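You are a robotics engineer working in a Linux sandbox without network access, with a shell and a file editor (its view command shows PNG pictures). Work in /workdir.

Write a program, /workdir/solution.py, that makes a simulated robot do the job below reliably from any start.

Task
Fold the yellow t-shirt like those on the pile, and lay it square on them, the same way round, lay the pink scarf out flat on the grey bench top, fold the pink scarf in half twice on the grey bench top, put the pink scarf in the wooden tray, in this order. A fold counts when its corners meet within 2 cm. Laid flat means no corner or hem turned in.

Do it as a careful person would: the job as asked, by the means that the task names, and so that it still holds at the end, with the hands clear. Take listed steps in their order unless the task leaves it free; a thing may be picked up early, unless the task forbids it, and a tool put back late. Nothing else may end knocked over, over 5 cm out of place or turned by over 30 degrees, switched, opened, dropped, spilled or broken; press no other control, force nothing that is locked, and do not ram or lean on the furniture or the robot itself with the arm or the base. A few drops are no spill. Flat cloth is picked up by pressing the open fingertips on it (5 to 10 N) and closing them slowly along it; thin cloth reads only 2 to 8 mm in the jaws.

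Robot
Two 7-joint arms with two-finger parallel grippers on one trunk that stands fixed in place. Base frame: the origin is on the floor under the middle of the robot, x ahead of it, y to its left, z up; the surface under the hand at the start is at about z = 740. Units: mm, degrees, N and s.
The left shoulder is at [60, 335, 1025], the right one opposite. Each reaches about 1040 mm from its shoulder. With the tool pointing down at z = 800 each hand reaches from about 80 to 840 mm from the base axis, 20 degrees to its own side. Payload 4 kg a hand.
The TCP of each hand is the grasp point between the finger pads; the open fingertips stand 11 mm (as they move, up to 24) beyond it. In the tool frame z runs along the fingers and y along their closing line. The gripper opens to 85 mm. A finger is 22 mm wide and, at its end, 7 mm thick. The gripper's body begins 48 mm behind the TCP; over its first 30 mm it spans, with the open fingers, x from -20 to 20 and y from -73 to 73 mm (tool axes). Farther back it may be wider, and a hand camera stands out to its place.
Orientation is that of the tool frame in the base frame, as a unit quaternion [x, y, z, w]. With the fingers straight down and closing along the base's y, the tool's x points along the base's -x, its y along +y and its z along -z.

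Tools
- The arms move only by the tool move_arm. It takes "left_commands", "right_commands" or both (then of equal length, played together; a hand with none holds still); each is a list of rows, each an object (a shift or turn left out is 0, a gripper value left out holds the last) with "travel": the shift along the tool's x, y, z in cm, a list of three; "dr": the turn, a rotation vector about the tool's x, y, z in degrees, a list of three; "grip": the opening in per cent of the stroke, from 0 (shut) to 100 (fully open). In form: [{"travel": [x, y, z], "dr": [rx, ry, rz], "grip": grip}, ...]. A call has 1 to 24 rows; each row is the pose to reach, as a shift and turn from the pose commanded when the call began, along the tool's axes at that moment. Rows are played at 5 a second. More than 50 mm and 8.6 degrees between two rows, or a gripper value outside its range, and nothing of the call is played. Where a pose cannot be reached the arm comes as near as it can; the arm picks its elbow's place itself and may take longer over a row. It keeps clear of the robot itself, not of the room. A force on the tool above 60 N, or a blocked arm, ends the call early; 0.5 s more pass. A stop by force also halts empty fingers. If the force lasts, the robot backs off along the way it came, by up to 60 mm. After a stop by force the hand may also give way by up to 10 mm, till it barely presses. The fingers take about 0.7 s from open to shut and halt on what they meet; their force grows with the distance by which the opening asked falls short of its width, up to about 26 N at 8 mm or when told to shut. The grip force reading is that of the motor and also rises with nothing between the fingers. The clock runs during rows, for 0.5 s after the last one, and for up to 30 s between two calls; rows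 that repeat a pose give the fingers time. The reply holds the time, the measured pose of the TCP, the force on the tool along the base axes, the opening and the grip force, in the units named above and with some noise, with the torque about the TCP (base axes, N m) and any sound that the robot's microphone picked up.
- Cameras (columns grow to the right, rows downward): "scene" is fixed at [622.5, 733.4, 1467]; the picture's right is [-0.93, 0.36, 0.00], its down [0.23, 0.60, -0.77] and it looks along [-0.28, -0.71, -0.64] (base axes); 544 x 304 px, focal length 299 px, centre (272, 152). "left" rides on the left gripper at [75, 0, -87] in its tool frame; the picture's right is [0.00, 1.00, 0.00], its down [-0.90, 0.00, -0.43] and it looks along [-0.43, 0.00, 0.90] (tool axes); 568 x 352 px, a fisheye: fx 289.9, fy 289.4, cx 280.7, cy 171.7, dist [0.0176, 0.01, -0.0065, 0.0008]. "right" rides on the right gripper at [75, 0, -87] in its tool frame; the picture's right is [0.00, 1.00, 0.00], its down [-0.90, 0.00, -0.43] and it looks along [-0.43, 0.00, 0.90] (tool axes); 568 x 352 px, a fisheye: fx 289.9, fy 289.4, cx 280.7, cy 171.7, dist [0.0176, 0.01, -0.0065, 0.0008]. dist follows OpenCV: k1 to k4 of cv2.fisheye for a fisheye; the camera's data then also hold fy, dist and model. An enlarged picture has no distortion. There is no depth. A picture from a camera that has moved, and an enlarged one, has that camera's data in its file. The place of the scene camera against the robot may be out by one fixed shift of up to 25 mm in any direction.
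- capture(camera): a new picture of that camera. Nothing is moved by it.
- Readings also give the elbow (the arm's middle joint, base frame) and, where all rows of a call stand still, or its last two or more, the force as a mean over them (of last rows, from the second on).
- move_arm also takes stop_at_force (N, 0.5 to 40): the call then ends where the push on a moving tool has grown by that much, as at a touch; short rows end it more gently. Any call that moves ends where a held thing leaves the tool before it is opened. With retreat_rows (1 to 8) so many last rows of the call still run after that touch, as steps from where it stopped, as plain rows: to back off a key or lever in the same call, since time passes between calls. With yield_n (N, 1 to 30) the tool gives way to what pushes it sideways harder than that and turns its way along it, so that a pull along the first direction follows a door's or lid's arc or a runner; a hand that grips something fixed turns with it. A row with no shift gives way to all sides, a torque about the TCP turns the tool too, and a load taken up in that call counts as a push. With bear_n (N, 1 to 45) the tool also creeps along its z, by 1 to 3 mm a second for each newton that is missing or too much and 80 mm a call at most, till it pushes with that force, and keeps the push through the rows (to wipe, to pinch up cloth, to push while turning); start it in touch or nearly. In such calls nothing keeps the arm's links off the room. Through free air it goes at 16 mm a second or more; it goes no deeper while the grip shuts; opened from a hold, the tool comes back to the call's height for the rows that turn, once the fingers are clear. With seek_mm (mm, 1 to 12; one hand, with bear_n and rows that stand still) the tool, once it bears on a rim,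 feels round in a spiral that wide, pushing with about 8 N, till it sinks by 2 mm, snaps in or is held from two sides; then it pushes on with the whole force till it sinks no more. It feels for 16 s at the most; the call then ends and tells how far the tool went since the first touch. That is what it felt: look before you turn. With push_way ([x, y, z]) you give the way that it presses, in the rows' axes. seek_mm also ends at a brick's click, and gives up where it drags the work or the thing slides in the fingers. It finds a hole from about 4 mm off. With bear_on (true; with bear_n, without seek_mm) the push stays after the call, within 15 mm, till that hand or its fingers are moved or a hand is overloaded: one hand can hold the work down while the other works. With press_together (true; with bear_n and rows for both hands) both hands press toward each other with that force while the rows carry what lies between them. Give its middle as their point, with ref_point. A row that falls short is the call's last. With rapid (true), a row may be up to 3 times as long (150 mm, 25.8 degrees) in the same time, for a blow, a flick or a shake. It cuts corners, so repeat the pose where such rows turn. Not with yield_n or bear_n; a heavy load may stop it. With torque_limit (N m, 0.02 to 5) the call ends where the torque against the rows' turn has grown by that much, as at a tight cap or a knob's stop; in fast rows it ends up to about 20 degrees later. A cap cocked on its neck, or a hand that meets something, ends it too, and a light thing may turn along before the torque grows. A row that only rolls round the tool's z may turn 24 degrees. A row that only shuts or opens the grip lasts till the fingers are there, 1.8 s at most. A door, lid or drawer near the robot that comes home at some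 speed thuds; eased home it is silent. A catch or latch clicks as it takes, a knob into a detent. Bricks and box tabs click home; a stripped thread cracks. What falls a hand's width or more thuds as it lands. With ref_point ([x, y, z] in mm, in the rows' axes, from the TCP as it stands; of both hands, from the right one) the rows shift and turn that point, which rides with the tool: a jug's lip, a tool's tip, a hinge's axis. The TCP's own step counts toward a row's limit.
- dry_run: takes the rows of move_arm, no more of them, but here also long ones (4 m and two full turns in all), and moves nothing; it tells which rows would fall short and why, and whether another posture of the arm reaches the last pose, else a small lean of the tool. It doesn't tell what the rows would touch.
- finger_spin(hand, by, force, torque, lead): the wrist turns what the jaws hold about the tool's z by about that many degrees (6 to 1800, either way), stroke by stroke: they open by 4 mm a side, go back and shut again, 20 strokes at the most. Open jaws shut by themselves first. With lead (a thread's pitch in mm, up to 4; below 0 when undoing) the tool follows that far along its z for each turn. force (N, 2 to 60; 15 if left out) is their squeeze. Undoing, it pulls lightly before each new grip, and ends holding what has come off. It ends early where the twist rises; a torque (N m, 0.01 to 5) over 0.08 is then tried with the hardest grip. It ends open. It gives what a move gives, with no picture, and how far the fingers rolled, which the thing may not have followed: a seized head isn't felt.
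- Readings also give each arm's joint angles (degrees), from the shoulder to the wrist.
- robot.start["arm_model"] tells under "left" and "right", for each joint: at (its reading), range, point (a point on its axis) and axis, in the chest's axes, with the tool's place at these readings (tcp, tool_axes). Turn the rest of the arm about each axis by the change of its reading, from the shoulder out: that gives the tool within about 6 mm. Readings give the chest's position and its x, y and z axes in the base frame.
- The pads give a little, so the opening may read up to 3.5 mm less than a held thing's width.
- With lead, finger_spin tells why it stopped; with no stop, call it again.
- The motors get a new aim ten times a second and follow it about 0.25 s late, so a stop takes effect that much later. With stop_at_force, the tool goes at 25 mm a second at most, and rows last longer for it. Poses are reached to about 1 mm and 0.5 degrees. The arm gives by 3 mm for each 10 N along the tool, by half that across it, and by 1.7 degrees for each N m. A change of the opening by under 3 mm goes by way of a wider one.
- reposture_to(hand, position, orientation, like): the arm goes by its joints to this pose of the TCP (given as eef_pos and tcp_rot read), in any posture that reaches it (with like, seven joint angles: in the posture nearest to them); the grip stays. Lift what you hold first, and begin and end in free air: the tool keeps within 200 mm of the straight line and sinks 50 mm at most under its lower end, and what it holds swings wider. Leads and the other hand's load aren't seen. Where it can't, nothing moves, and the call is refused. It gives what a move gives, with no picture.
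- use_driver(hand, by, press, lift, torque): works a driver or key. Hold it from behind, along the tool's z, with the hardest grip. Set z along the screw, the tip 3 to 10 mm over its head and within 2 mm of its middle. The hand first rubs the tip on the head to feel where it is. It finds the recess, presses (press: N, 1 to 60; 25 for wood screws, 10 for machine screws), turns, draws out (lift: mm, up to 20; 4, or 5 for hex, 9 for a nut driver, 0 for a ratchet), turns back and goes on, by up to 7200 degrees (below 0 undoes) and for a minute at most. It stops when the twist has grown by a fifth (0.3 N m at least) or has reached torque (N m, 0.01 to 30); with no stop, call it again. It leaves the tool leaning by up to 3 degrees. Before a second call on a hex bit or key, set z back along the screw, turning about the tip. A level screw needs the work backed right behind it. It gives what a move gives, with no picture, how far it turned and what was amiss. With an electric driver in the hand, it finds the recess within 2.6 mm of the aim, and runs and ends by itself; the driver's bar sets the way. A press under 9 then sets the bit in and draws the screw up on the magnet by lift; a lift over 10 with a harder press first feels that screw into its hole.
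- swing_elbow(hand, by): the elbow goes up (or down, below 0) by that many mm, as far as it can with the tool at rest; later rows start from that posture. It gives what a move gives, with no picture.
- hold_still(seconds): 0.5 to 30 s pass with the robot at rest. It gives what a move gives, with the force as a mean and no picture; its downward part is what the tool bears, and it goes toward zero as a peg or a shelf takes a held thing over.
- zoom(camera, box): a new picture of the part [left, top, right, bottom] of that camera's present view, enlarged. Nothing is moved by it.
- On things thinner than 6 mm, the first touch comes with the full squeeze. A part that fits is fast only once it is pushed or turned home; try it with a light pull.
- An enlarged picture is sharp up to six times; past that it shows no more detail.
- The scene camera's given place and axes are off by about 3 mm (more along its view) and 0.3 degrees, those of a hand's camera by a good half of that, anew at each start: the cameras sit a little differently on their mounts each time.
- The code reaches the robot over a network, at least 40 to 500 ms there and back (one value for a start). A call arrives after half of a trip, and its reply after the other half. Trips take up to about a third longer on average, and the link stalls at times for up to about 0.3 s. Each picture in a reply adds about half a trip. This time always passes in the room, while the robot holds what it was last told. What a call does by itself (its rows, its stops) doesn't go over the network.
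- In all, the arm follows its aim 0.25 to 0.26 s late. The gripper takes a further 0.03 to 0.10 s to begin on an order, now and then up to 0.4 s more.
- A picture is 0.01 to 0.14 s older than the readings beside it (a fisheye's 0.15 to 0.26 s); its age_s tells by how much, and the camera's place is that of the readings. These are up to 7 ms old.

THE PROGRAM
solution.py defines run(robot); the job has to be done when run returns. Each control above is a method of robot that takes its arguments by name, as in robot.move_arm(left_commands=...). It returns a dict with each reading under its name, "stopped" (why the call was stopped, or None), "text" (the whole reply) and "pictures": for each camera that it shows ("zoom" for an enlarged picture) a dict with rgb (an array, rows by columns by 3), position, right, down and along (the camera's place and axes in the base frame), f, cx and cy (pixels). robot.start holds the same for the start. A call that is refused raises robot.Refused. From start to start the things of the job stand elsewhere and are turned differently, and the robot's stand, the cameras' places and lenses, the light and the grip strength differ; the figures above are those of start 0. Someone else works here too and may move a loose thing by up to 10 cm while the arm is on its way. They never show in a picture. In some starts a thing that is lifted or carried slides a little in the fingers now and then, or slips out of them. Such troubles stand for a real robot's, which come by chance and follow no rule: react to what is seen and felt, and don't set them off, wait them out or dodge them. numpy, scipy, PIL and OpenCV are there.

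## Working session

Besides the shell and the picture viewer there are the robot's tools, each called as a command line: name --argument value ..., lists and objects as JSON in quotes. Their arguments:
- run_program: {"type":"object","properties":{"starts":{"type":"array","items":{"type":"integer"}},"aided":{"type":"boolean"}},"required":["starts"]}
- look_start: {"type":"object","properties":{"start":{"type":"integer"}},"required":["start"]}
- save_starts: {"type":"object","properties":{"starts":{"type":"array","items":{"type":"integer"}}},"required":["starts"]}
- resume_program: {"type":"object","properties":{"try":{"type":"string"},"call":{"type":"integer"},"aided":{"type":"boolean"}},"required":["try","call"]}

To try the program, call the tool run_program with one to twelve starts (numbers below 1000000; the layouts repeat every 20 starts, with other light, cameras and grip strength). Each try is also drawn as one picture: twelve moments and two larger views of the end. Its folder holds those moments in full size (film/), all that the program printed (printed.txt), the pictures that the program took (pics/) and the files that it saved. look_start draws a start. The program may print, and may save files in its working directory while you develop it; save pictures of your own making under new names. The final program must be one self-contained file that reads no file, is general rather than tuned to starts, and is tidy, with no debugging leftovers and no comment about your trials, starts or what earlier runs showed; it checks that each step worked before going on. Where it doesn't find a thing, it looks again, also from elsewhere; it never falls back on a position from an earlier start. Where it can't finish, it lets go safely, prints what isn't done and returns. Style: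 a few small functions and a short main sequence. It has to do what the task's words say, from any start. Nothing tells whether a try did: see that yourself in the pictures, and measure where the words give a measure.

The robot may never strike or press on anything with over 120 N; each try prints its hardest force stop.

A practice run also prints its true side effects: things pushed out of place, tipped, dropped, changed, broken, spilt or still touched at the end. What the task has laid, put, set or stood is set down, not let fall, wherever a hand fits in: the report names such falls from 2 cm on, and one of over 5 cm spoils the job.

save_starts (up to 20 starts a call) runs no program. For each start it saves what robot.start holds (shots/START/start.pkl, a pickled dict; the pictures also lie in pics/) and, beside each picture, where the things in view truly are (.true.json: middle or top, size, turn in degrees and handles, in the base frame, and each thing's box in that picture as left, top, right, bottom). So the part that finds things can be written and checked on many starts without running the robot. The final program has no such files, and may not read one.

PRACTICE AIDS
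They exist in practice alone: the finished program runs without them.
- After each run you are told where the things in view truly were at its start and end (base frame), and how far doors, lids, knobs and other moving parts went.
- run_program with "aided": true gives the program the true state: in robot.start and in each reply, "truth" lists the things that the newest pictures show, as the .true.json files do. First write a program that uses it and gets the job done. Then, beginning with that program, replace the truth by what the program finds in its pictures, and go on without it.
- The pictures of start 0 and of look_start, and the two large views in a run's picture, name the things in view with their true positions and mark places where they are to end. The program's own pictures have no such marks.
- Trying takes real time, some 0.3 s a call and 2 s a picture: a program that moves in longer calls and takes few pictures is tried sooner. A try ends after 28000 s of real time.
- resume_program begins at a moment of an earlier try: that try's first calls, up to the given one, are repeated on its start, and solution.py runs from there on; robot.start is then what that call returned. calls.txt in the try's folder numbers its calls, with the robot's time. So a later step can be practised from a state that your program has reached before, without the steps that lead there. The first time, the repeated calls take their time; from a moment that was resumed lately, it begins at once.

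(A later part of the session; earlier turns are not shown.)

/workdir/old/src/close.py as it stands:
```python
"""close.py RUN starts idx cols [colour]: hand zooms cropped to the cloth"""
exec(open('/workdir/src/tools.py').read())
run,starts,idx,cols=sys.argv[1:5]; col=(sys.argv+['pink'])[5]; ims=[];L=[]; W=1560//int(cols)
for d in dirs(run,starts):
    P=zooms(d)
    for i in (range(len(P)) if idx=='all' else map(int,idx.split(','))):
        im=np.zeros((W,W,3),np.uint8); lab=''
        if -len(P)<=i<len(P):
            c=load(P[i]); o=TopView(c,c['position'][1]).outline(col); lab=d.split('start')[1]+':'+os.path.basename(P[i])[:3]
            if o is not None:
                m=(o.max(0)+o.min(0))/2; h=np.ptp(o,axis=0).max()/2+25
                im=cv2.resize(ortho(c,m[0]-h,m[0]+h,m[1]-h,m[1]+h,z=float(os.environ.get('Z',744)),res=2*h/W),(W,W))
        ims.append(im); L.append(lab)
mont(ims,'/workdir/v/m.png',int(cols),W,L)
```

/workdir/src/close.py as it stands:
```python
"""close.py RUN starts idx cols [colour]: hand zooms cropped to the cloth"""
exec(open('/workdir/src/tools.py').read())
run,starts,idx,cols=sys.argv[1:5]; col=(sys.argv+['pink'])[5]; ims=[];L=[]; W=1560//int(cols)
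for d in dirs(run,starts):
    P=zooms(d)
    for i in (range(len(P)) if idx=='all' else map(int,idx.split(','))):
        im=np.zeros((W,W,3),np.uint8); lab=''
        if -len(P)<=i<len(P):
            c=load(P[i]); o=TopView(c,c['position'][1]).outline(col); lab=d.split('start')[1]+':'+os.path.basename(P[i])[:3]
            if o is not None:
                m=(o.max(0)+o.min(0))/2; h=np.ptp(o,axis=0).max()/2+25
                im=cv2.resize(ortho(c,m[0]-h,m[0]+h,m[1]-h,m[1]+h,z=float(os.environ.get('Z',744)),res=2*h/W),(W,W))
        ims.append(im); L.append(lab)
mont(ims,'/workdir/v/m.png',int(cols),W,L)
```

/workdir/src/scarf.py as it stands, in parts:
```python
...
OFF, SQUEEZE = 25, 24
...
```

run_program --starts '[60,61,62,63,64,65,66,67,68,69,70,76]' --aided true

```text
start 60: the program ran to its end; ended at 160 s after 75 calls; force stops 0; side effects: scarf is still touched; picture: runs/030_start60/film.png
truly, at the start (base frame, mm): yellow t-shirt middle [622.0, -576.0, 774.0], its own corners (two of the hem, then the upper outer ends) [[559.0, -574.0, 742.0], [615.0, -574.0, 741.0], [656.0, -672.0, 741.0], [568.0, -494.0, 741.0]], the middle of its top edge [706.0, -592.0, 745.0], 20% lying open; pink scarf middle [643.0, 284.0, 757.0], its own corners [[676.0, 250.0, 741.0], [706.0, 364.0, 741.0], [545.0, 371.0, 741.0], [535.0, 169.0, 741.0]], 37% lying open; grey bench top top [598.0, -160.0, 740.0], turned 90.0 degrees; wooden tray top [363.0, 240.0, 746.0], turned -90.0 degrees; wooden tray middle [363.0, 240.0, 754.0], turned -90.0 degrees
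truly, at the end (base frame, mm): yellow t-shirt middle [622.0, -576.0, 774.0], its own corners (two of the hem, then the upper outer ends) [[559.0, -574.0, 742.0], [615.0, -574.0, 741.0], [656.0, -672.0, 741.0], [568.0, -494.0, 741.0]], the middle of its top edge [706.0, -592.0, 745.0], 20% lying open; pink scarf middle [539.0, -160.0, 754.0], its own corners [[359.0, -232.0, 781.0], [571.0, -343.0, 790.0], [763.0, -101.0, 744.0], [467.0, 18.0, 741.0]], 86% lying open; grey bench top top [598.0, -160.0, 740.0], turned 90.0 degrees; wooden tray top [363.0, 240.0, 746.0], turned -90.0 degrees; folded green t-shirt middle [371.0, -600.0, 750.0], turned -83.0 degrees; folded teal t-shirt middle [360.0, -612.0, 771.0], turned -81.0 degrees

start 61: the program ran to its end; ended at 127 s after 63 calls; force stops 0; side effects: none; picture: runs/030_start61/film.png
truly, at the start (base frame, mm): yellow t-shirt middle [622.0, -576.0, 774.0], its own corners (two of the hem, then the upper outer ends) [[559.0, -574.0, 742.0], [615.0, -574.0, 741.0], [656.0, -672.0, 741.0], [568.0, -494.0, 741.0]], the middle of its top edge [706.0, -592.0, 745.0], 20% lying open; pink scarf middle [643.0, 284.0, 757.0], its own corners [[676.0, 250.0, 741.0], [706.0, 364.0, 741.0], [545.0, 371.0, 741.0], [535.0, 169.0, 741.0]], 37% lying open; grey bench top top [598.0, -160.0, 740.0], turned 90.0 degrees; wooden tray top [363.0, 240.0, 746.0], turned -90.0 degrees; wooden tray middle [363.0, 240.0, 754.0], turned -90.0 degrees
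truly, at the end (base frame, mm): yellow t-shirt middle [622.0, -576.0, 774.0], its own corners (two of the hem, then the upper outer ends) [[559.0, -574.0, 742.0], [615.0, -574.0, 741.0], [656.0, -672.0, 741.0], [568.0, -494.0, 741.0]], the middle of its top edge [706.0, -592.0, 745.0], 20% lying open; pink scarf middle [543.0, -130.0, 741.0], its own corners [[440.0, 23.0, 741.0], [726.0, -150.0, 741.0], [726.0, -155.0, 743.0], [446.0, 26.0, 742.0]], 52% lying open; grey bench top top [598.0, -160.0, 740.0], turned 90.0 degrees; wooden tray top [363.0, 240.0, 746.0], turned -90.0 degrees; wooden tray middle [363.0, 240.0, 754.0], turned -90.0 degrees; folded green t-shirt middle [373.0, -580.0, 750.0], turned -95.0 degrees; folded teal t-shirt middle [363.0, -580.0, 771.0], turned -93.0 degrees

start 62: the program ran to its end; ended at 215 s after 95 calls; force stops 0; side effects: none; picture: runs/030_start62/film.png
truly, at the start (base frame, mm): yellow t-shirt middle [615.0, -684.0, 774.0], its own corners (two of the hem, then the upper outer ends) [[677.0, -685.0, 742.0], [622.0, -685.0, 741.0], [580.0, -587.0, 741.0], [669.0, -765.0, 741.0]], the middle of its top edge [530.0, -668.0, 745.0], 20% lying open; pink scarf middle [643.0, 184.0, 757.0], its own corners [[676.0, 150.0, 741.0], [706.0, 264.0, 741.0], [545.0, 271.0, 741.0], [535.0, 69.0, 741.0]], 37% lying open; grey bench top top [598.0, -260.0, 740.0], turned 90.0 degrees; wooden tray top [364.0, 122.0, 746.0], turned -90.0 degrees; wooden tray middle [364.0, 122.0, 754.0], turned -90.0 degrees
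truly, at the end (base frame, mm): yellow t-shirt middle [615.0, -684.0, 774.0], its own corners (two of the hem, then the upper outer ends) [[677.0, -685.0, 742.0], [622.0, -685.0, 741.0], [580.0, -587.0, 741.0], [669.0, -765.0, 741.0]], the middle of its top edge [530.0, -668.0, 745.0], 20% lying open; pink scarf middle [346.0, 128.0, 749.0], its own corners [[399.0, 25.0, 747.0], [401.0, 26.0, 748.0], [406.0, 46.0, 755.0], [414.0, 38.0, 747.0]], 27% lying open; grey bench top top [598.0, -260.0, 740.0], turned 90.0 degrees; wooden tray top [364.0, 122.0, 746.0], turned -90.0 degrees; wooden tray middle [364.0, 122.0, 754.0], turned -90.0 degrees

start 63: the program ran to its end; ended at 242 s after 99 calls; force stops 0; side effects: none; picture: runs/030_start63/film.png
truly, at the start (base frame, mm): yellow t-shirt middle [622.0, -576.0, 774.0], its own corners (two of the hem, then the upper outer ends) [[559.0, -574.0, 742.0], [615.0, -574.0, 741.0], [656.0, -672.0, 741.0], [568.0, -494.0, 741.0]], the middle of its top edge [706.0, -592.0, 745.0], 20% lying open; pink scarf middle [643.0, 284.0, 757.0], its own corners [[676.0, 250.0, 741.0], [706.0, 364.0, 741.0], [545.0, 371.0, 741.0], [535.0, 169.0, 741.0]], 37% lying open; grey bench top top [598.0, -160.0, 740.0], turned 90.0 degrees; wooden tray top [363.0, 240.0, 746.0], turned -90.0 degrees; wooden tray middle [363.0, 240.0, 754.0], turned -90.0 degrees
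truly, at the end (base frame, mm): yellow t-shirt middle [622.0, -576.0, 774.0], its own corners (two of the hem, then the upper outer ends) [[559.0, -574.0, 742.0], [615.0, -574.0, 741.0], [656.0, -672.0, 741.0], [568.0, -494.0, 741.0]], the middle of its top edge [706.0, -592.0, 745.0], 20% lying open; pink scarf middle [350.0, 255.0, 748.0], its own corners [[421.0, 168.0, 750.0], [418.0, 166.0, 751.0], [417.0, 174.0, 752.0], [422.0, 169.0, 747.0]], 26% lying open; grey bench top top [598.0, -160.0, 740.0], turned 90.0 degrees; wooden tray top [363.0, 240.0, 746.0], turned -90.0 degrees; wooden tray middle [363.0, 240.0, 754.0], turned -90.0 degrees

start 64: the program ran to its end; ended at 213 s after 115 calls; force stops 0; side effects: none; picture: runs/030_start64/film.png
truly, at the start (base frame, mm): yellow t-shirt middle [622.0, -576.0, 774.0], its own corners (two of the hem, then the upper outer ends) [[559.0, -574.0, 742.0], [615.0, -574.0, 741.0], [656.0, -672.0, 741.0], [568.0, -494.0, 741.0]], the middle of its top edge [706.0, -592.0, 745.0], 20% lying open; pink scarf middle [643.0, 284.0, 757.0], its own corners [[676.0, 250.0, 741.0], [706.0, 364.0, 741.0], [545.0, 371.0, 741.0], [535.0, 169.0, 741.0]], 37% lying open; grey bench top top [598.0, -160.0, 740.0], turned 90.0 degrees; wooden tray top [363.0, 240.0, 746.0], turned -90.0 degrees; wooden tray middle [363.0, 240.0, 754.0], turned -90.0 degrees; folded teal t-shirt middle [358.0, -587.0, 771.0], turned -97.0 degrees
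truly, at the end (base frame, mm): yellow t-shirt middle [622.0, -576.0, 774.0], its own corners (two of the hem, then the upper outer ends) [[559.0, -574.0, 742.0], [615.0, -574.0, 741.0], [656.0, -672.0, 741.0], [568.0, -494.0, 741.0]], the middle of its top edge [706.0, -592.0, 745.0], 20% lying open; pink scarf middle [353.0, 251.0, 749.0], its own corners [[427.0, 160.0, 756.0], [414.0, 158.0, 753.0], [416.0, 184.0, 753.0], [429.0, 159.0, 747.0]], 26% lying open; grey bench top top [598.0, -160.0, 740.0], turned 90.0 degrees; wooden tray top [363.0, 240.0, 746.0], turned -90.0 degrees; wooden tray middle [363.0, 240.0, 754.0], turned -90.0 degrees

start 65: the program ran to its end; ended at 210 s after 105 calls; force stops 0; side effects: none; picture: runs/030_start65/film.png
truly, at the start (base frame, mm): yellow t-shirt middle [622.0, -576.0, 774.0], its own corners (two of the hem, then the upper outer ends) [[559.0, -574.0, 742.0], [615.0, -574.0, 741.0], [656.0, -672.0, 741.0], [568.0, -494.0, 741.0]], the middle of its top edge [706.0, -592.0, 745.0], 20% lying open; pink scarf middle [643.0, 284.0, 757.0], its own corners [[676.0, 250.0, 741.0], [706.0, 364.0, 741.0], [545.0, 371.0, 741.0], [535.0, 169.0, 741.0]], 37% lying open; grey bench top top [598.0, -160.0, 740.0], turned 90.0 degrees; wooden tray top [363.0, 240.0, 746.0], turned -90.0 degrees; wooden tray middle [363.0, 240.0, 754.0], turned -90.0 degrees
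truly, at the end (base frame, mm): yellow t-shirt middle [622.0, -576.0, 774.0], its own corners (two of the hem, then the upper outer ends) [[559.0, -574.0, 742.0], [615.0, -574.0, 741.0], [656.0, -672.0, 741.0], [568.0, -494.0, 741.0]], the middle of its top edge [706.0, -592.0, 745.0], 20% lying open; pink scarf middle [348.0, 248.0, 748.0], its own corners [[415.0, 161.0, 748.0], [417.0, 158.0, 749.0], [413.0, 160.0, 750.0], [417.0, 164.0, 747.0]], 26% lying open; grey bench top top [598.0, -160.0, 740.0], turned 90.0 degrees; wooden tray top [363.0, 240.0, 746.0], turned -90.0 degrees; wooden tray middle [363.0, 240.0, 754.0], turned -90.0 degrees

start 66: the program ran to its end; ended at 134 s after 60 calls; force stops 0; side effects: none; picture: runs/030_start66/film.png
truly, at the start (base frame, mm): yellow t-shirt middle [622.0, -576.0, 774.0], its own corners (two of the hem, then the upper outer ends) [[559.0, -574.0, 742.0], [615.0, -574.0, 741.0], [656.0, -672.0, 741.0], [568.0, -494.0, 741.0]], the middle of its top edge [706.0, -592.0, 745.0], 20% lying open; pink scarf middle [643.0, 284.0, 757.0], its own corners [[676.0, 250.0, 741.0], [706.0, 364.0, 741.0], [545.0, 371.0, 741.0], [535.0, 169.0, 741.0]], 37% lying open; grey bench top top [598.0, -160.0, 740.0], turned 90.0 degrees; wooden tray top [363.0, 240.0, 746.0], turned -90.0 degrees; wooden tray middle [363.0, 240.0, 754.0], turned -90.0 degrees; folded teal t-shirt middle [365.0, -583.0, 771.0], turned -79.0 degrees; folded green t-shirt middle [376.0, -571.0, 750.0], turned -81.0 degrees
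truly, at the end (base frame, mm): yellow t-shirt middle [622.0, -576.0, 774.0], its own corners (two of the hem, then the upper outer ends) [[559.0, -574.0, 742.0], [615.0, -574.0, 741.0], [656.0, -672.0, 741.0], [568.0, -494.0, 741.0]], the middle of its top edge [706.0, -592.0, 745.0], 20% lying open; pink scarf middle [543.0, -137.0, 741.0], its own corners [[443.0, 19.0, 741.0], [727.0, -160.0, 741.0], [726.0, -163.0, 742.0], [448.0, 20.0, 741.0]], 52% lying open; grey bench top top [598.0, -160.0, 740.0], turned 90.0 degrees; wooden tray top [363.0, 240.0, 746.0], turned -90.0 degrees; wooden tray middle [363.0, 240.0, 754.0], turned -90.0 degrees; folded green t-shirt middle [376.0, -571.0, 750.0], turned -81.0 degrees; folded teal t-shirt middle [365.0, -583.0, 771.0], turned -79.0 degrees

start 67: the program ran to its end; ended at 203 s after 105 calls; force stops 0; side effects: none; picture: runs/030_start67/film.png
truly, at the start (base frame, mm): yellow t-shirt middle [621.0, -576.0, 774.0], its own corners (two of the hem, then the upper outer ends) [[559.0, -574.0, 742.0], [615.0, -575.0, 741.0], [656.0, -672.0, 741.0], [567.0, -494.0, 741.0]], the middle of its top edge [706.0, -592.0, 745.0], 20% lying open; pink scarf middle [643.0, 284.0, 757.0], its own corners [[676.0, 250.0, 741.0], [706.0, 363.0, 741.0], [545.0, 371.0, 741.0], [535.0, 169.0, 741.0]], 37% lying open; grey bench top top [598.0, -160.0, 740.0], turned 90.0 degrees; wooden tray top [363.0, 240.0, 746.0], turned -90.0 degrees; wooden tray middle [363.0, 240.0, 754.0], turned -90.0 degrees
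truly, at the end (base frame, mm): yellow t-shirt middle [621.0, -576.0, 774.0], its own corners (two of the hem, then the upper outer ends) [[559.0, -574.0, 742.0], [615.0, -575.0, 741.0], [656.0, -672.0, 741.0], [567.0, -494.0, 741.0]], the middle of its top edge [706.0, -592.0, 745.0], 20% lying open; pink scarf middle [348.0, 248.0, 749.0], its own corners [[414.0, 161.0, 749.0], [417.0, 161.0, 750.0], [416.0, 161.0, 751.0], [417.0, 162.0, 747.0]], 26% lying open; grey bench top top [598.0, -160.0, 740.0], turned 90.0 degrees; wooden tray top [363.0, 240.0, 746.0], turned -90.0 degrees; wooden tray middle [363.0, 240.0, 754.0], turned -90.0 degrees

start 68: the program ran to its end; ended at 192 s after 94 calls; force stops 1, the hardest at 60 N; side effects: none; picture: runs/030_start68/film.png
truly, at the start (base frame, mm): yellow t-shirt middle [615.0, -284.0, 774.0], its own corners (two of the hem, then the upper outer ends) [[677.0, -285.0, 742.0], [622.0, -285.0, 741.0], [580.0, -187.0, 741.0], [669.0, -365.0, 741.0]], the middle of its top edge [530.0, -268.0, 745.0], 20% lying open; pink scarf middle [643.0, 584.0, 757.0], its own corners [[675.0, 550.0, 741.0], [705.0, 664.0, 741.0], [545.0, 671.0, 741.0], [534.0, 469.0, 741.0]], 37% lying open; grey bench top top [598.0, 140.0, 740.0], turned 90.0 degrees; wooden tray top [361.0, 516.0, 746.0], turned -89.0 degrees; wooden tray middle [361.0, 516.0, 754.0], turned -89.0 degrees; folded teal t-shirt middle [368.0, -264.0, 771.0], turned -101.0 degrees; folded green t-shirt middle [377.0, -266.0, 750.0], turned -103.0 degrees
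truly, at the end (base frame, mm): yellow t-shirt middle [615.0, -284.0, 774.0], its own corners (two of the hem, then the upper outer ends) [[677.0, -285.0, 742.0], [622.0, -285.0, 741.0], [580.0, -187.0, 741.0], [669.0, -365.0, 741.0]], the middle of its top edge [530.0, -268.0, 745.0], 20% lying open; pink scarf middle [393.0, 520.0, 747.0], its own corners [[308.0, 459.0, 742.0], [391.0, 410.0, 743.0], [437.0, 400.0, 741.0], [316.0, 430.0, 741.0]], 28% lying open; grey bench top top [598.0, 140.0, 740.0], turned 90.0 degrees; wooden tray top [361.0, 717.0, 746.0], turned -88.0 degrees; folded teal t-shirt middle [368.0, -264.0, 771.0], turned -101.0 degrees; folded green t-shirt middle [377.0, -266.0, 750.0], turned -103.0 degrees; wooden tray middle [361.0, 717.0, 754.0], turned -88.0 degrees

start 69: the program ran to its end; ended at 214 s after 106 calls; force stops 0; side effects: none; picture: runs/030_start69/film.png
truly, at the start (base frame, mm): yellow t-shirt middle [622.0, -576.0, 774.0], its own corners (two of the hem, then the upper outer ends) [[559.0, -574.0, 742.0], [615.0, -574.0, 741.0], [656.0, -672.0, 741.0], [568.0, -494.0, 741.0]], the middle of its top edge [706.0, -592.0, 745.0], 20% lying open; pink scarf middle [643.0, 284.0, 757.0], its own corners [[676.0, 250.0, 741.0], [706.0, 364.0, 741.0], [545.0, 371.0, 741.0], [535.0, 169.0, 741.0]], 37% lying open; grey bench top top [598.0, -160.0, 740.0], turned 90.0 degrees; wooden tray top [363.0, 240.0, 746.0], turned -90.0 degrees; wooden tray middle [363.0, 240.0, 754.0], turned -90.0 degrees; folded teal t-shirt middle [379.0, -557.0, 771.0], turned -92.0 degrees; folded green t-shirt middle [389.0, -556.0, 750.0], turned -95.0 degrees
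truly, at the end (base frame, mm): yellow t-shirt middle [622.0, -576.0, 774.0], its own corners (two of the hem, then the upper outer ends) [[559.0, -574.0, 742.0], [615.0, -574.0, 741.0], [656.0, -672.0, 741.0], [568.0, -494.0, 741.0]], the middle of its top edge [706.0, -592.0, 745.0], 20% lying open; pink scarf middle [334.0, 242.0, 750.0], its own corners [[381.0, 127.0, 747.0], [390.0, 154.0, 749.0], [409.0, 162.0, 747.0], [405.0, 160.0, 747.0]], 28% lying open; grey bench top top [598.0, -160.0, 740.0], turned 90.0 degrees; wooden tray top [363.0, 240.0, 746.0], turned -90.0 degrees; wooden tray middle [363.0, 240.0, 754.0], turned -90.0 degrees

start 70: the program ran to its end; ended at 136 s after 60 calls; force stops 0; side effects: none; picture: runs/030_start70/film.png
truly, at the start (base frame, mm): yellow t-shirt middle [621.0, -576.0, 774.0], its own corners (two of the hem, then the upper outer ends) [[559.0, -574.0, 742.0], [615.0, -575.0, 741.0], [656.0, -672.0, 741.0], [567.0, -494.0, 741.0]], the middle of its top edge [706.0, -592.0, 745.0], 20% lying open; pink scarf middle [643.0, 284.0, 757.0], its own corners [[676.0, 250.0, 741.0], [706.0, 363.0, 741.0], [545.0, 371.0, 741.0], [535.0, 169.0, 741.0]], 37% lying open; grey bench top top [598.0, -160.0, 740.0], turned 90.0 degrees; wooden tray top [363.0, 240.0, 746.0], turned -90.0 degrees; wooden tray middle [363.0, 240.0, 754.0], turned -90.0 degrees
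truly, at the end (base frame, mm): yellow t-shirt middle [621.0, -576.0, 774.0], its own corners (two of the hem, then the upper outer ends) [[559.0, -574.0, 742.0], [615.0, -575.0, 741.0], [656.0, -672.0, 741.0], [567.0, -494.0, 741.0]], the middle of its top edge [706.0, -592.0, 745.0], 20% lying open; pink scarf middle [546.0, -132.0, 741.0], its own corners [[447.0, 25.0, 741.0], [729.0, -156.0, 741.0], [729.0, -159.0, 745.0], [451.0, 26.0, 742.0]], 52% lying open; grey bench top top [598.0, -160.0, 740.0], turned 90.0 degrees; wooden tray top [363.0, 240.0, 746.0], turned -90.0 degrees; wooden tray middle [363.0, 240.0, 754.0], turned -90.0 degrees; folded green t-shirt middle [358.0, -575.0, 750.0], turned -97.0 degrees; folded teal t-shirt middle [348.0, -574.0, 771.0], turned -94.0 degrees

start 76: the program ran to its end; ended at 218 s after 108 calls; force stops 0; side effects: none; picture: runs/030_start76/film.png
truly, at the start (base frame, mm): yellow t-shirt middle [621.0, -476.0, 774.0], its own corners (two of the hem, then the upper outer ends) [[559.0, -474.0, 742.0], [615.0, -475.0, 741.0], [656.0, -572.0, 741.0], [567.0, -394.0, 741.0]], the middle of its top edge [706.0, -492.0, 745.0], 20% lying open; pink scarf middle [643.0, 384.0, 757.0], its own corners [[676.0, 350.0, 741.0], [706.0, 463.0, 741.0], [545.0, 471.0, 741.0], [535.0, 269.0, 741.0]], 37% lying open; grey bench top top [598.0, -60.0, 740.0], turned 90.0 degrees; wooden tray top [361.0, 345.0, 746.0], turned -87.0 degrees; wooden tray middle [361.0, 345.0, 754.0], turned -87.0 degrees
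truly, at the end (base frame, mm): yellow t-shirt middle [621.0, -476.0, 774.0], its own corners (two of the hem, then the upper outer ends) [[559.0, -474.0, 742.0], [615.0, -475.0, 741.0], [656.0, -572.0, 741.0], [567.0, -394.0, 741.0]], the middle of its top edge [706.0, -492.0, 745.0], 20% lying open; pink scarf middle [346.0, 355.0, 749.0], its own corners [[423.0, 270.0, 749.0], [422.0, 269.0, 749.0], [421.0, 290.0, 759.0], [423.0, 275.0, 747.0]], 27% lying open; grey bench top top [598.0, -60.0, 740.0], turned 90.0 degrees; wooden tray top [361.0, 345.0, 746.0], turned -87.0 degrees; wooden tray middle [361.0, 345.0, 754.0], turned -87.0 degrees; folded teal t-shirt middle [371.0, -437.0, 771.0], turned -101.0 degrees; folded green t-shirt middle [381.0, -438.0, 750.0], turned -104.0 degrees
```

```bash
cd /workdir; for d in $(ls -d runs/030_start* | sort -V); do echo "== ${d##*start} $(head -1 $d/log.txt | cut -c25-)"; grep -h -E "^flat" $d/log.txt | tail -n +2 | cut -c6- | tr '\n' ';'; echo; grep -h -E "^(>>|MISHAP|off|gap)" $d/log.txt | cut -c1-120; grep -h '!' $d/log.txt | sed 's/hand out of reach, approached as far as the arm can//' | cut -c1-110 | head -3; done
```

```text
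== 60  variant 25 26 0
0.86 [10,6,31,6] [10,3,52,5];0.87 [13,9,5,8] [15,3,6,7];0.87 [9,9,3,12] [9,5,2,13];0.84 [32,3,9,7] [66,7,9,10];
MISHAP time
== 61  variant 38 26 1
0.77 [6,7,52,5] [6,6,96,2];0.96 [6,3,2,6] [3,4,2,4];
>> fold1 [170,339] [[2,165],[-4,169],[3,-166],[-1,-168]] z [2,1,1,3] max 336
MISHAP the scarf is out of reach
   ! 55 left : row 5 (row 5: the arm would meet the other arm; short by 10.0 mm and 1.0 degrees)
   ! 59 left : row 1 (row 1: the arm would meet the other arm; short by 4.0 mm and 0.0 degrees)
   ! 61 left : row 1 (row 1: the arm would meet the other arm; short by 14.0 mm and 0.0 degrees)
== 62  variant 25 18 2
0.65 [10,12,59,7] [6,9,101,4];0.90 [6,4,7,8] [5,2,4,9];
>> fold1 [169,337] [[3,166],[1,168],[-2,-166],[-3,-168]] z [1,1,1,7] max 336
>> fold2 [173,185] [[-32,16],[14,-9],[12,-6],[7,-2]] z [1,2,2,7] max 52
>> settle [183,180] [[-22,21],[13,-11],[12,-7],[-2,-2]] z [1,2,2,10] max 47
>> square [174,167] [[-7,2],[4,-3],[5,0],[-3,0]] z [1,1,2,7] max 12
>> slid [173,170] [[-8,3],[6,-3],[6,0],[-4,1]] z [1,1,1,8] max 14
>> tray [182,172] [[-4,9],[9,-6],[8,-4],[-12,1]] z [7,7,8,15] max 22
off [-22,5] -11
gap 13.448067921705203
== 63  variant 38 18 0
0.80 [7,6,52,5] [4,2,90,5];0.97 [6,2,2,2] [3,3,3,3];
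>> fold1 [171,338] [[3,165],[0,168],[-1,-166],[-2,-167]] z [1,1,1,2] max 335
>> fold2 [176,173] [[-5,-1],[2,0],[2,1],[2,1]] z [1,3,4,6] max 7
>> settle [175,173] [[-3,3],[4,2],[3,0],[-4,-4]] z [1,4,5,5] max 10
>> square [177,170] [[-1,2],[3,0],[3,0],[-4,-4]] z [1,3,4,6] max 8
>> slid [176,172] [[-2,2],[2,1],[2,1],[-3,-3]] z [1,3,4,6] max 6
>> tray [174,177] [[0,3],[2,2],[4,-2],[-5,-4]] z [7,9,10,11] max 9
off [-19,15] -4
gap 59.08326570831403
>> square [174,178] [[0,2],[1,1],[3,-2],[-5,-2]] z [7,10,11,12] max 8
== 64  variant 25 26 1
0.71 [8,8,52,5] [6,8,93,3];0.92 [9,3,5,8] [9,5,4,5];
>> fold1 [171,341] [[4,166],[0,168],[-2,-167],[-2,-167]] z [1,1,1,2] max 334
>> fold2 [174,170] [[-7,3],[2,1],[3,1],[3,-4]] z [1,3,4,6] max 12
>> settle [176,169] [[-2,4],[6,0],[6,-2],[-10,-2]] z [1,4,5,4] max 16
>> square [175,170] [[-2,3],[5,0],[6,-2],[-9,-2]] z [1,5,6,5] max 15
>> slid [175,169] [[-2,2],[5,0],[6,-2],[-9,0]] z [1,5,6,6] max 15
>> tray [180,168] [[6,8],[6,6],[7,-8],[-18,-5]] z [7,13,11,13] max 27
off [-16,8] -3
gap 44.84968587842113
>> square [180,169] [[6,7],[5,5],[7,-8],[-19,-5]] z [7,16,13,13] max 28
   ! 54 left : row 5 (row 5: the arm would meet the other arm; short by 12.0 mm and 2.0 degrees)
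   ! 57 left : row 1 (row 1: the arm would meet the other arm; short by 12.0 mm and 1.0 degrees)
   ! 59 left : row 2 (row 2: the arm would meet the other arm; short by 4.0 mm and 0.0 degrees)
== 65  variant 38 26 2
0.80 [9,5,53,6] [8,4,88,2];0.96 [5,4,2,4] [4,5,5,6];
>> fold1 [170,339] [[3,166],[0,168],[-1,-167],[-3,-167]] z [2,1,2,2] max 334
>> fold2 [176,173] [[-7,2],[-1,0],[4,0],[5,-4]] z [1,3,4,5] max 13
>> settle [174,172] [[-7,4],[-1,1],[4,0],[4,-5]] z [1,3,4,5] max 14
>> square [172,174] [[-4,2],[0,0],[2,1],[3,-3]] z [1,3,5,5] max 8
>> slid [173,173] [[-5,2],[-1,1],[2,0],[3,-3]] z [1,3,5,6] max 8
>> tray [176,173] [[-2,2],[-1,0],[2,1],[1,-2]] z [7,9,11,11] max 5
off [-22,10] -7
gap 42.68172153450047
>> square [176,174] [[-3,2],[0,0],[3,1],[1,-2]] z [7,8,9,10] max 6
   ! 56 left : row 5 (row 5: the arm would meet the other arm; short by 13.0 mm and 2.0 degrees)
   ! 58 left : row 1 (row 1: the arm would meet the other arm; short by 8.0 mm and 1.0 degrees)
== 66  variant 25 18 0
0.71 [9,7,57,4] [5,3,100,3];0.96 [7,1,3,5] [6,1,2,4];
>> fold1 [170,339] [[1,165],[-2,169],[2,-167],[-1,-168]] z [1,1,1,2] max 336
MISHAP the scarf is out of reach
   ! 53 left : row 5 (row 5: the arm would meet the other arm; short by 18.0 mm and 2.0 degrees)
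   ! 56 left : row 1 (row 1: the arm would meet the other arm; short by 11.0 mm and 2.0 degrees)
   ! 57 left : row 1 (row 1: the arm would meet the other arm; short by 10.0 mm and 2.0 degrees)
== 67  variant 38 18 1
0.73 [8,6,49,5] [6,6,89,5];0.97 [5,1,2,2] [4,1,2,5];
>> fold1 [171,341] [[2,167],[-2,168],[-1,-167],[1,-168]] z [2,1,1,2] max 335
>> fold2 [176,171] [[-7,2],[2,-3],[2,1],[3,1]] z [1,3,5,6] max 10
>> settle [173,170] [[-6,4],[1,-3],[2,0],[2,0]] z [1,3,5,6] max 9
>> square [173,172] [[-2,1],[1,-2],[1,1],[1,0]] z [1,3,4,6] max 4
>> slid [172,172] [[-3,1],[0,-2],[2,0],[1,0]] z [1,3,5,8] max 5
>> tray [173,172] [[-1,1],[1,-2],[1,2],[0,0]] z [7,10,11,14] max 4
off [-21,10] -7
gap 47.11347731861298
>> square [172,174] [[-1,1],[0,-2],[0,1],[0,0]] z [7,9,10,11] max 3
   ! 54 left : row 5 (row 5: the arm would meet the other arm; short by 8.0 mm and 1.0 degrees) the right wris
== 68  variant 25 26 2
0.95 [7,7,4,5] [6,5,4,2];
>> fold1 [170,338] [[2,-166],[-2,-168],[-1,167],[1,167]] z [1,1,1,2] max 334
>> fold2 [209,172] [[-22,-40],[15,59],[30,30],[-24,-48]] z [1,1,7,1] max 113
>> settle [218,179] [[-8,-50],[25,74],[17,31],[-34,-55]] z [1,1,2,2] max 141
>> square [218,178] [[-2,-48],[16,74],[14,32],[-27,-60]] z [1,1,2,1] max 140
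>> slid [223,187] [[-15,-46],[35,73],[22,25],[-42,-52]] z [1,1,2,1] max 147
>> tray [216,182] [[-6,-47],[26,74],[15,28],[-35,-55]] z [1,1,3,2] max 141
off [31,-12] 13
gap -11.244343028868343
   ! 38 right : row 5 (row 5: the arm would meet the other arm; short by 9.0 mm and 1.0 degrees)
   ! 76 stopped in row 4 (left hand): the force on the tool passed its limit at 60 N (the readings are from af
   ! 84 stopped in row 3 (left hand): the held thing left the tool; the commanded pose is now the measured one
== 69  variant 38 26 0
0.84 [9,24,7,6] [7,25,6,2];0.97 [3,5,4,3] [4,1,5,3];
>> fold1 [170,340] [[2,169],[-2,166],[0,-167],[1,-168]] z [4,1,1,1] max 336
>> fold2 [183,192] [[-24,17],[-21,11],[24,-13],[22,-15]] z [1,2,1,2] max 56
>> settle [191,191] [[-15,21],[-12,14],[26,-19],[2,-16]] z [1,2,1,2] max 57
>> square [185,178] [[-14,10],[-10,8],[22,-11],[1,-8]] z [1,1,1,3] max 41
>> slid [184,181] [[-15,8],[-12,6],[24,-7],[4,-7]] z [1,1,1,3] max 41
>> tray [194,178] [[-11,13],[-9,9],[24,-15],[-3,-6]] z [7,7,7,9] max 44
off [-30,-5] -11
gap -6.1307857229931315
   ! 56 left : row 5 (row 5: the arm would meet the other arm; short by 12.0 mm and 2.0 degrees)
   ! 58 left : row 1 (row 1: the arm would meet the other arm; short by 11.0 mm and 1.0 degrees)
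   ! 59 left : row 1 (row 1: the arm would meet the other arm; short by 5.0 mm and 1.0 degrees)
== 70  variant 25 18 1
0.72 [6,7,49,6] [10,10,90,4];0.95 [4,1,0,4] [7,4,2,7];
>> fold1 [173,342] [[3,166],[0,169],[-1,-166],[-3,-168]] z [2,1,1,5] max 336
MISHAP the scarf is out of reach
   ! 54 left : row 5 (row 5: the arm would meet the other arm; short by 12.0 mm and 2.0 degrees)
   ! 56 left : row 1 (row 1: the arm would meet the other arm; short by 8.0 mm and 1.0 degrees)
   ! 57 left : row 1 (row 1: the arm would meet the other arm; short by 4.0 mm and 1.0 degrees)
== 76  variant 38 18 2
0.74 [7,8,59,5] [3,3,98,4];0.89 [12,5,5,7] [10,1,3,9];
>> fold1 [170,339] [[4,164],[-1,168],[-1,-167],[-1,-165]] z [1,1,2,7] max 335
>> fold2 [172,172] [[-18,-15],[6,3],[8,6],[6,5]] z [0,1,2,8] max 33
>> settle [176,169] [[-17,-9],[10,4],[12,4],[-5,2]] z [0,1,3,15] max 31
>> square [175,169] [[-16,-10],[9,4],[11,4],[-5,2]] z [0,1,2,15] max 30
>> slid [175,168] [[-15,-11],[8,4],[11,5],[-4,2]] z [0,1,2,13] max 31
>> tray [177,174] [[-1,3],[6,0],[8,-2],[-14,-1]] z [7,9,10,18] max 22
off [-18,12] -6
gap 50.52854712123043
>> square [175,173] [[1,1],[6,1],[7,-1],[-14,-1]] z [7,9,9,19] max 21
```

```bash
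cd /workdir && sed -n '/>> fold1/,$p' runs/030_start68/log.txt | grep -v truth | cut -c1-230; echo; sed -n '/>> fold1/,/>> fold2/p' runs/030_start69/log.txt | grep -v truth | cut -c1-230;  sed -n '/>> fold1/,/>> fold2/p' runs/030_start63/log.txt | grep -v truth | cut -c1-230; grep '!' runs/030_start67/log.txt; python3 src/close.py 030 62,63,68,69,76 -7,-6,-5,-4,-3,-1 6
```

```text
>> fold1 [170,338] [[2,-166],[-2,-168],[-1,167],[1,167]] z [1,1,1,2] max 334
   ! 38 right hand out of reach, approached as far as the arm can: row 5 (row 5: the arm would meet the other arm; short by 9.0 mm and 1.0 degrees)
shut      355/100.4 | l [526, 97, 742, 116, 0, 0] e5 F[0, 0, 4] w7.5 el-17 q-146
carry     375/104.1 | l [514, 119, 743, 115, 0, 0] e5 F[0, -1, -1] w3.6 el-20 q-144
carry     412/110.3 | l [774, 122, 907, 90, 10, -3] e5 F[0, 0, 0] w3.9 el-13 q-108 | r [770, 0, 910, -90, 15, 7] e1 F[0, 0, -1] w11.2 el30 q-108
carry     446/114.8 | l [488, 125, 750, 90, 30, 0] e6 F[1, 0, 0] w3.9 el89 q-128 | r [486, -1, 755, -90, 30, 0] e3 F[-1, 1, -1] w11.2 el134 q-112
let_go    455/116.5 | l [455, 121, 830, 90, 30, 0] e2 F[0, 0, 0] w30.0 el100 q-124 | r [454, -1, 835, -90, 30, 0] e3 F[-1, 0, 0] w29.9 el159 q-114
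   pic 52 zoom left
>> fold2 [209,172] [[-22,-40],[15,59],[30,30],[-24,-48]] z [1,1,7,1] max 113
shut      484/126.6 | l [467, 93, 742, -94, 2, 0] e5 F[-1, 0, 6] w2.0 el-247 q5
pinch     492/128.0 | l [467, 93, 798, -94, 2, 0] e6 F[0, 0, 0] w1.5 el-246 q9
carry     516/131.7 | l [369, 88, 749, -90, 0, 0] e6 F[0, 0, 1] w2.0 el-264 q-13
let_go    523/133.5 | l [350, 86, 826, -90, 0, 0] e7 F[0, 0, 1] w20.1 el-262 q-10 | r [448, -357, 1045, 0, 0, 0] e6 F[0, 1, -1] w85.3 el7 q6
   pic 61 zoom left
>> settle [218,179] [[-8,-50],[25,74],[17,31],[-34,-55]] z [1,1,2,2] max 141
   pic 67 zoom left
>> square [218,178] [[-2,-48],[16,74],[14,32],[-27,-60]] z [1,1,2,1] max 140
   pic 73 zoom left
>> slid [223,187] [[-15,-46],[35,73],[22,25],[-42,-52]] z [1,1,2,1] max 147
   ! 76 stopped in row 4 (left hand): the force on the tool passed its limit at 60 N (the readings are from after the stop); the commanded pose is now the measured one
shut      646/167.9 | l [410, 369, 760, 0, 0, 0] e2 F[0, 0, 0] w0.0 el-105 q-31
shut      701/175.5 | l [403, 357, 742, 0, 0, -3] e2 F[0, 0, 1] w32.0 el-103 q-30
   ! 84 stopped in row 3 (left hand): the held thing left the tool; the commanded pose is now the measured one
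shut      754/183.9 | l [401, 350, 746, 0, 0, -1] e0 F[2, -1, 9] w7.1 el-94 q-34
pinch     768/185.2 | l [398, 350, 797, 0, 0, -3] e3 F[0, 0, -4] w7.1 el-116 q-26
carry     818/188.7 | l [395, 595, 755, 0, 0, -1] e3 F[0, 0, -4] w7.1 el-123 q4
let_go    843/190.5 | l [394, 612, 838, 1, 0, 0] e3 F[-1, -1, -1] w20.2 el-119 q12 | r [449, -154, 1041, 0, 0, 0] e2 F[0, 0, 0] w85.3 el-4 q-24
   pic 94 zoom left
>> tray [216,182] [[-6,-47],[26,74],[15,28],[-35,-55]] z [1,1,3,2] max 141
off [31,-12] 13
gap -11.244343028868343
Tue Dec 22 22:57:18 2026

>> fold1 [170,340] [[2,169],[-2,166],[0,-167],[1,-168]] z [4,1,1,1] max 336
   ! 56 left hand out of reach, approached as far as the arm can: row 5 (row 5: the arm would meet the other arm; short by 12.0 mm and 2.0 degrees)
   ! 58 left hand out of reach, approached as far as the arm can: row 1 (row 1: the arm would meet the other arm; short by 11.0 mm and 1.0 degrees)
   ! 59 left hand out of reach, approached as far as the arm can: row 1 (row 1: the arm would meet the other arm; short by 5.0 mm and 1.0 degrees)
   ! 60 left hand out of reach, approached as far as the arm can: row 1 (row 1: the arm would meet the other arm; short by 8.0 mm and 0.0 degrees)
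   ! 61 left hand out of reach, approached as far as the arm can: row 1 (row 1: the arm would meet the other arm; short by 22.0 mm and 1.0 degrees)
shut      457/133.0 | r [511, -177, 742, -123, 0, 0] e2 F[0, 0, 1] w3.8 el17 q-135
carry     473/136.8 | r [499, -195, 746, -123, 0, 0] e2 F[0, 0, 0] w3.8 el13 q-133
carry     514/142.9 | l [709, -52, 912, 90, 11, -7] e2 F[0, 0, 0] w3.2 el32 q-113 | r [710, -176, 909, -91, 0, 0] e2 F[1, -1, 0] w3.1 el-1 q-103
carry     542/146.2 | l [487, -53, 754, 89, 30, 0] e3 F[1, 0, 0] w3.2 el134 q-132 | r [488, -173, 753, -91, 30, 0] e3 F[0, 0, 0] w3.1 el89 q-127
let_go    555/147.9 | l [459, -52, 834, 89, 30, 0] e2 F[0, 0, 0] w30.1 el141 q-133 | r [459, -173, 832, -91, 30, 0] e2 F[0, 0, 0] w30.6 el84 q-121
   pic 71 zoom left
>> fold2 [183,192] [[-24,17],[-21,11],[24,-13],[22,-15]] z [1,2,1,2] max 56
>> fold1 [171,338] [[3,165],[0,168],[-1,-166],[-2,-167]] z [1,1,1,2] max 335
shut      440/131.3 | r [512, -184, 742, -123, 0, 0] e2 F[0, 0, 6] w4.0 el51 q-124
carry     458/134.3 | r [498, -204, 745, -123, 0, 0] e2 F[0, -1, 0] w3.8 el50 q-123
carry     499/140.4 | l [711, -59, 908, 90, 11, -7] e3 F[0, -1, 0] w4.9 el36 q-114 | r [710, -179, 909, -89, 0, 0] e1 F[2, 0, 0] w3.8 el20 q-98
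carry     529/143.8 | l [492, -59, 748, 90, 30, 0] e4 F[0, 0, 0] w4.5 el143 q-125 | r [490, -179, 750, -89, 30, 0] e2 F[1, 1, 0] w3.8 el51 q-106
let_go    543/145.9 | l [461, -54, 832, 90, 30, 0] e4 F[0, -1, 0] w30.6 el154 q-126 | r [461, -178, 833, -89, 30, 0] e2 F[0, -1, 0] w29.7 el68 q-97
   pic 64 zoom left
>> fold2 [176,173] [[-5,-1],[2,0],[2,1],[2,1]] z [1,3,4,6] max 7
   ! 54 left hand out of reach, approached as far as the arm can: row 5 (row 5: the arm would meet the other arm; short by 8.0 mm and 1.0 degrees) the right wrist leant on something, up to 4 N
```

View /workdir/v/m.png

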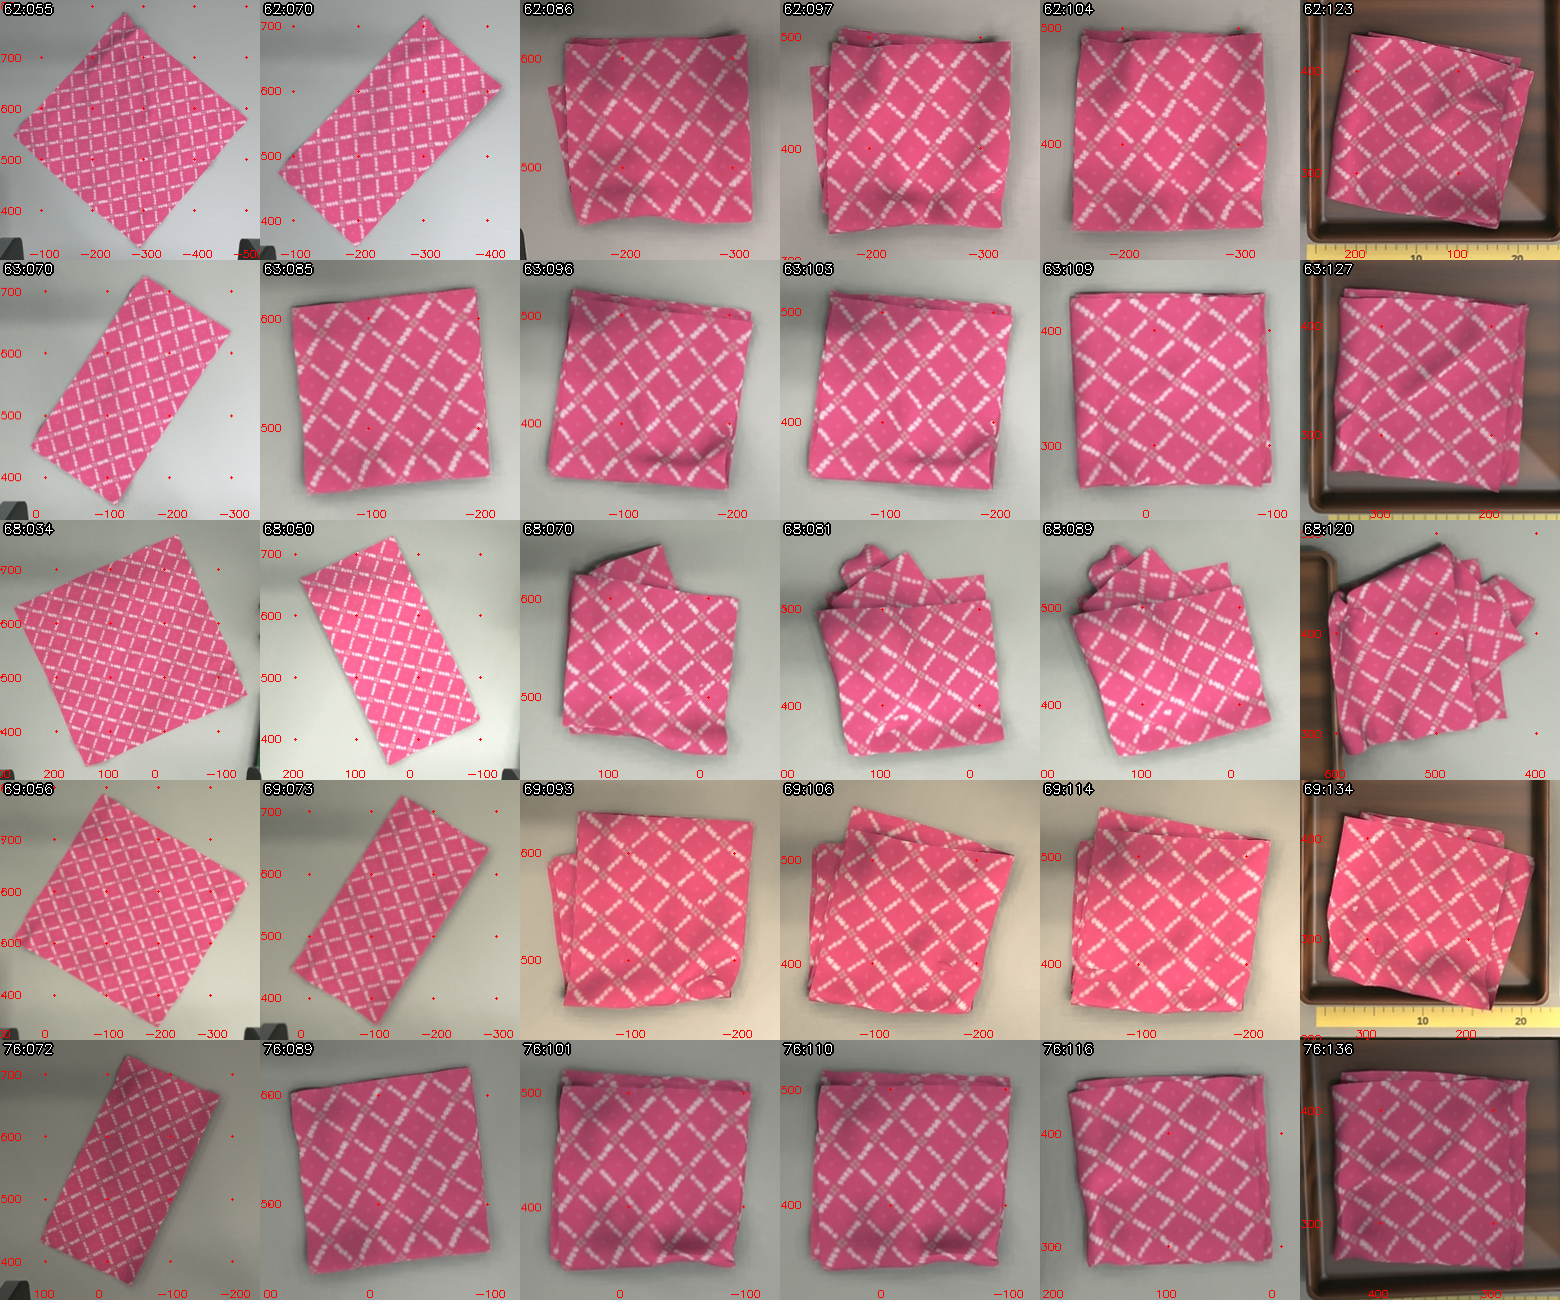

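```bash
cd /workdir && grep -h "truth pink\|^flat" runs/030_start60/log.txt | cut -c1-170; for s in 61 62 64 76; do grep -h "truth pink" runs/030_start$s/log.txt | sed -n 4p | cut -c95-170; done; python3 src/close.py 030 60,76,61 2,3,4,5,6 5
```

```text
   truth pink {own_corners: [[676, 250, 741], [706, 364, 741], [545, 371, 741], [535, 169, 741]], lies_open: 0.37, top_z: 798.0}
flat 0.22 [140,225,98,16] [140,259,173,45]
   truth pink {own_corners: [[688, 138, 741], [742, 267, 747], [483, 272, 744], [536, -56, 741]], lies_open: 0.61, top_z: 790.0}
   truth pink {own_corners: [[552, -350, 741], [771, -112, 741], [504, 65, 749], [316, -203, 741]], lies_open: 0.94, top_z: 764.0}
flat 0.86 [10,6,31,6] [10,3,52,5]
   truth pink {own_corners: [[598, -384, 741], [772, -96, 741], [499, 61, 753], [325, -207, 741]], lies_open: 0.96, top_z: 759.0}
flat 0.87 [13,9,5,8] [15,3,6,7]
   truth pink {own_corners: [[604, -388, 741], [780, -119, 741], [521, 67, 750], [333, -202, 741]], lies_open: 0.96, top_z: 752.0}
flat 0.87 [9,9,3,12] [9,5,2,13]
   truth pink {own_corners: [[317, -205, 741], [607, -362, 741], [764, -68, 743], [465, 20, 741]], lies_open: 0.95, top_z: 768.0}
flat 0.84 [32,3,9,7] [66,7,9,10]
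41]], lies_open: 0.99, top_z: 752.0}
741]], lies_open: 0.98, top_z: 752.0}
41]], lies_open: 0.98, top_z: 753.0}
1]], lies_open: 0.98, top_z: 751.0}
```

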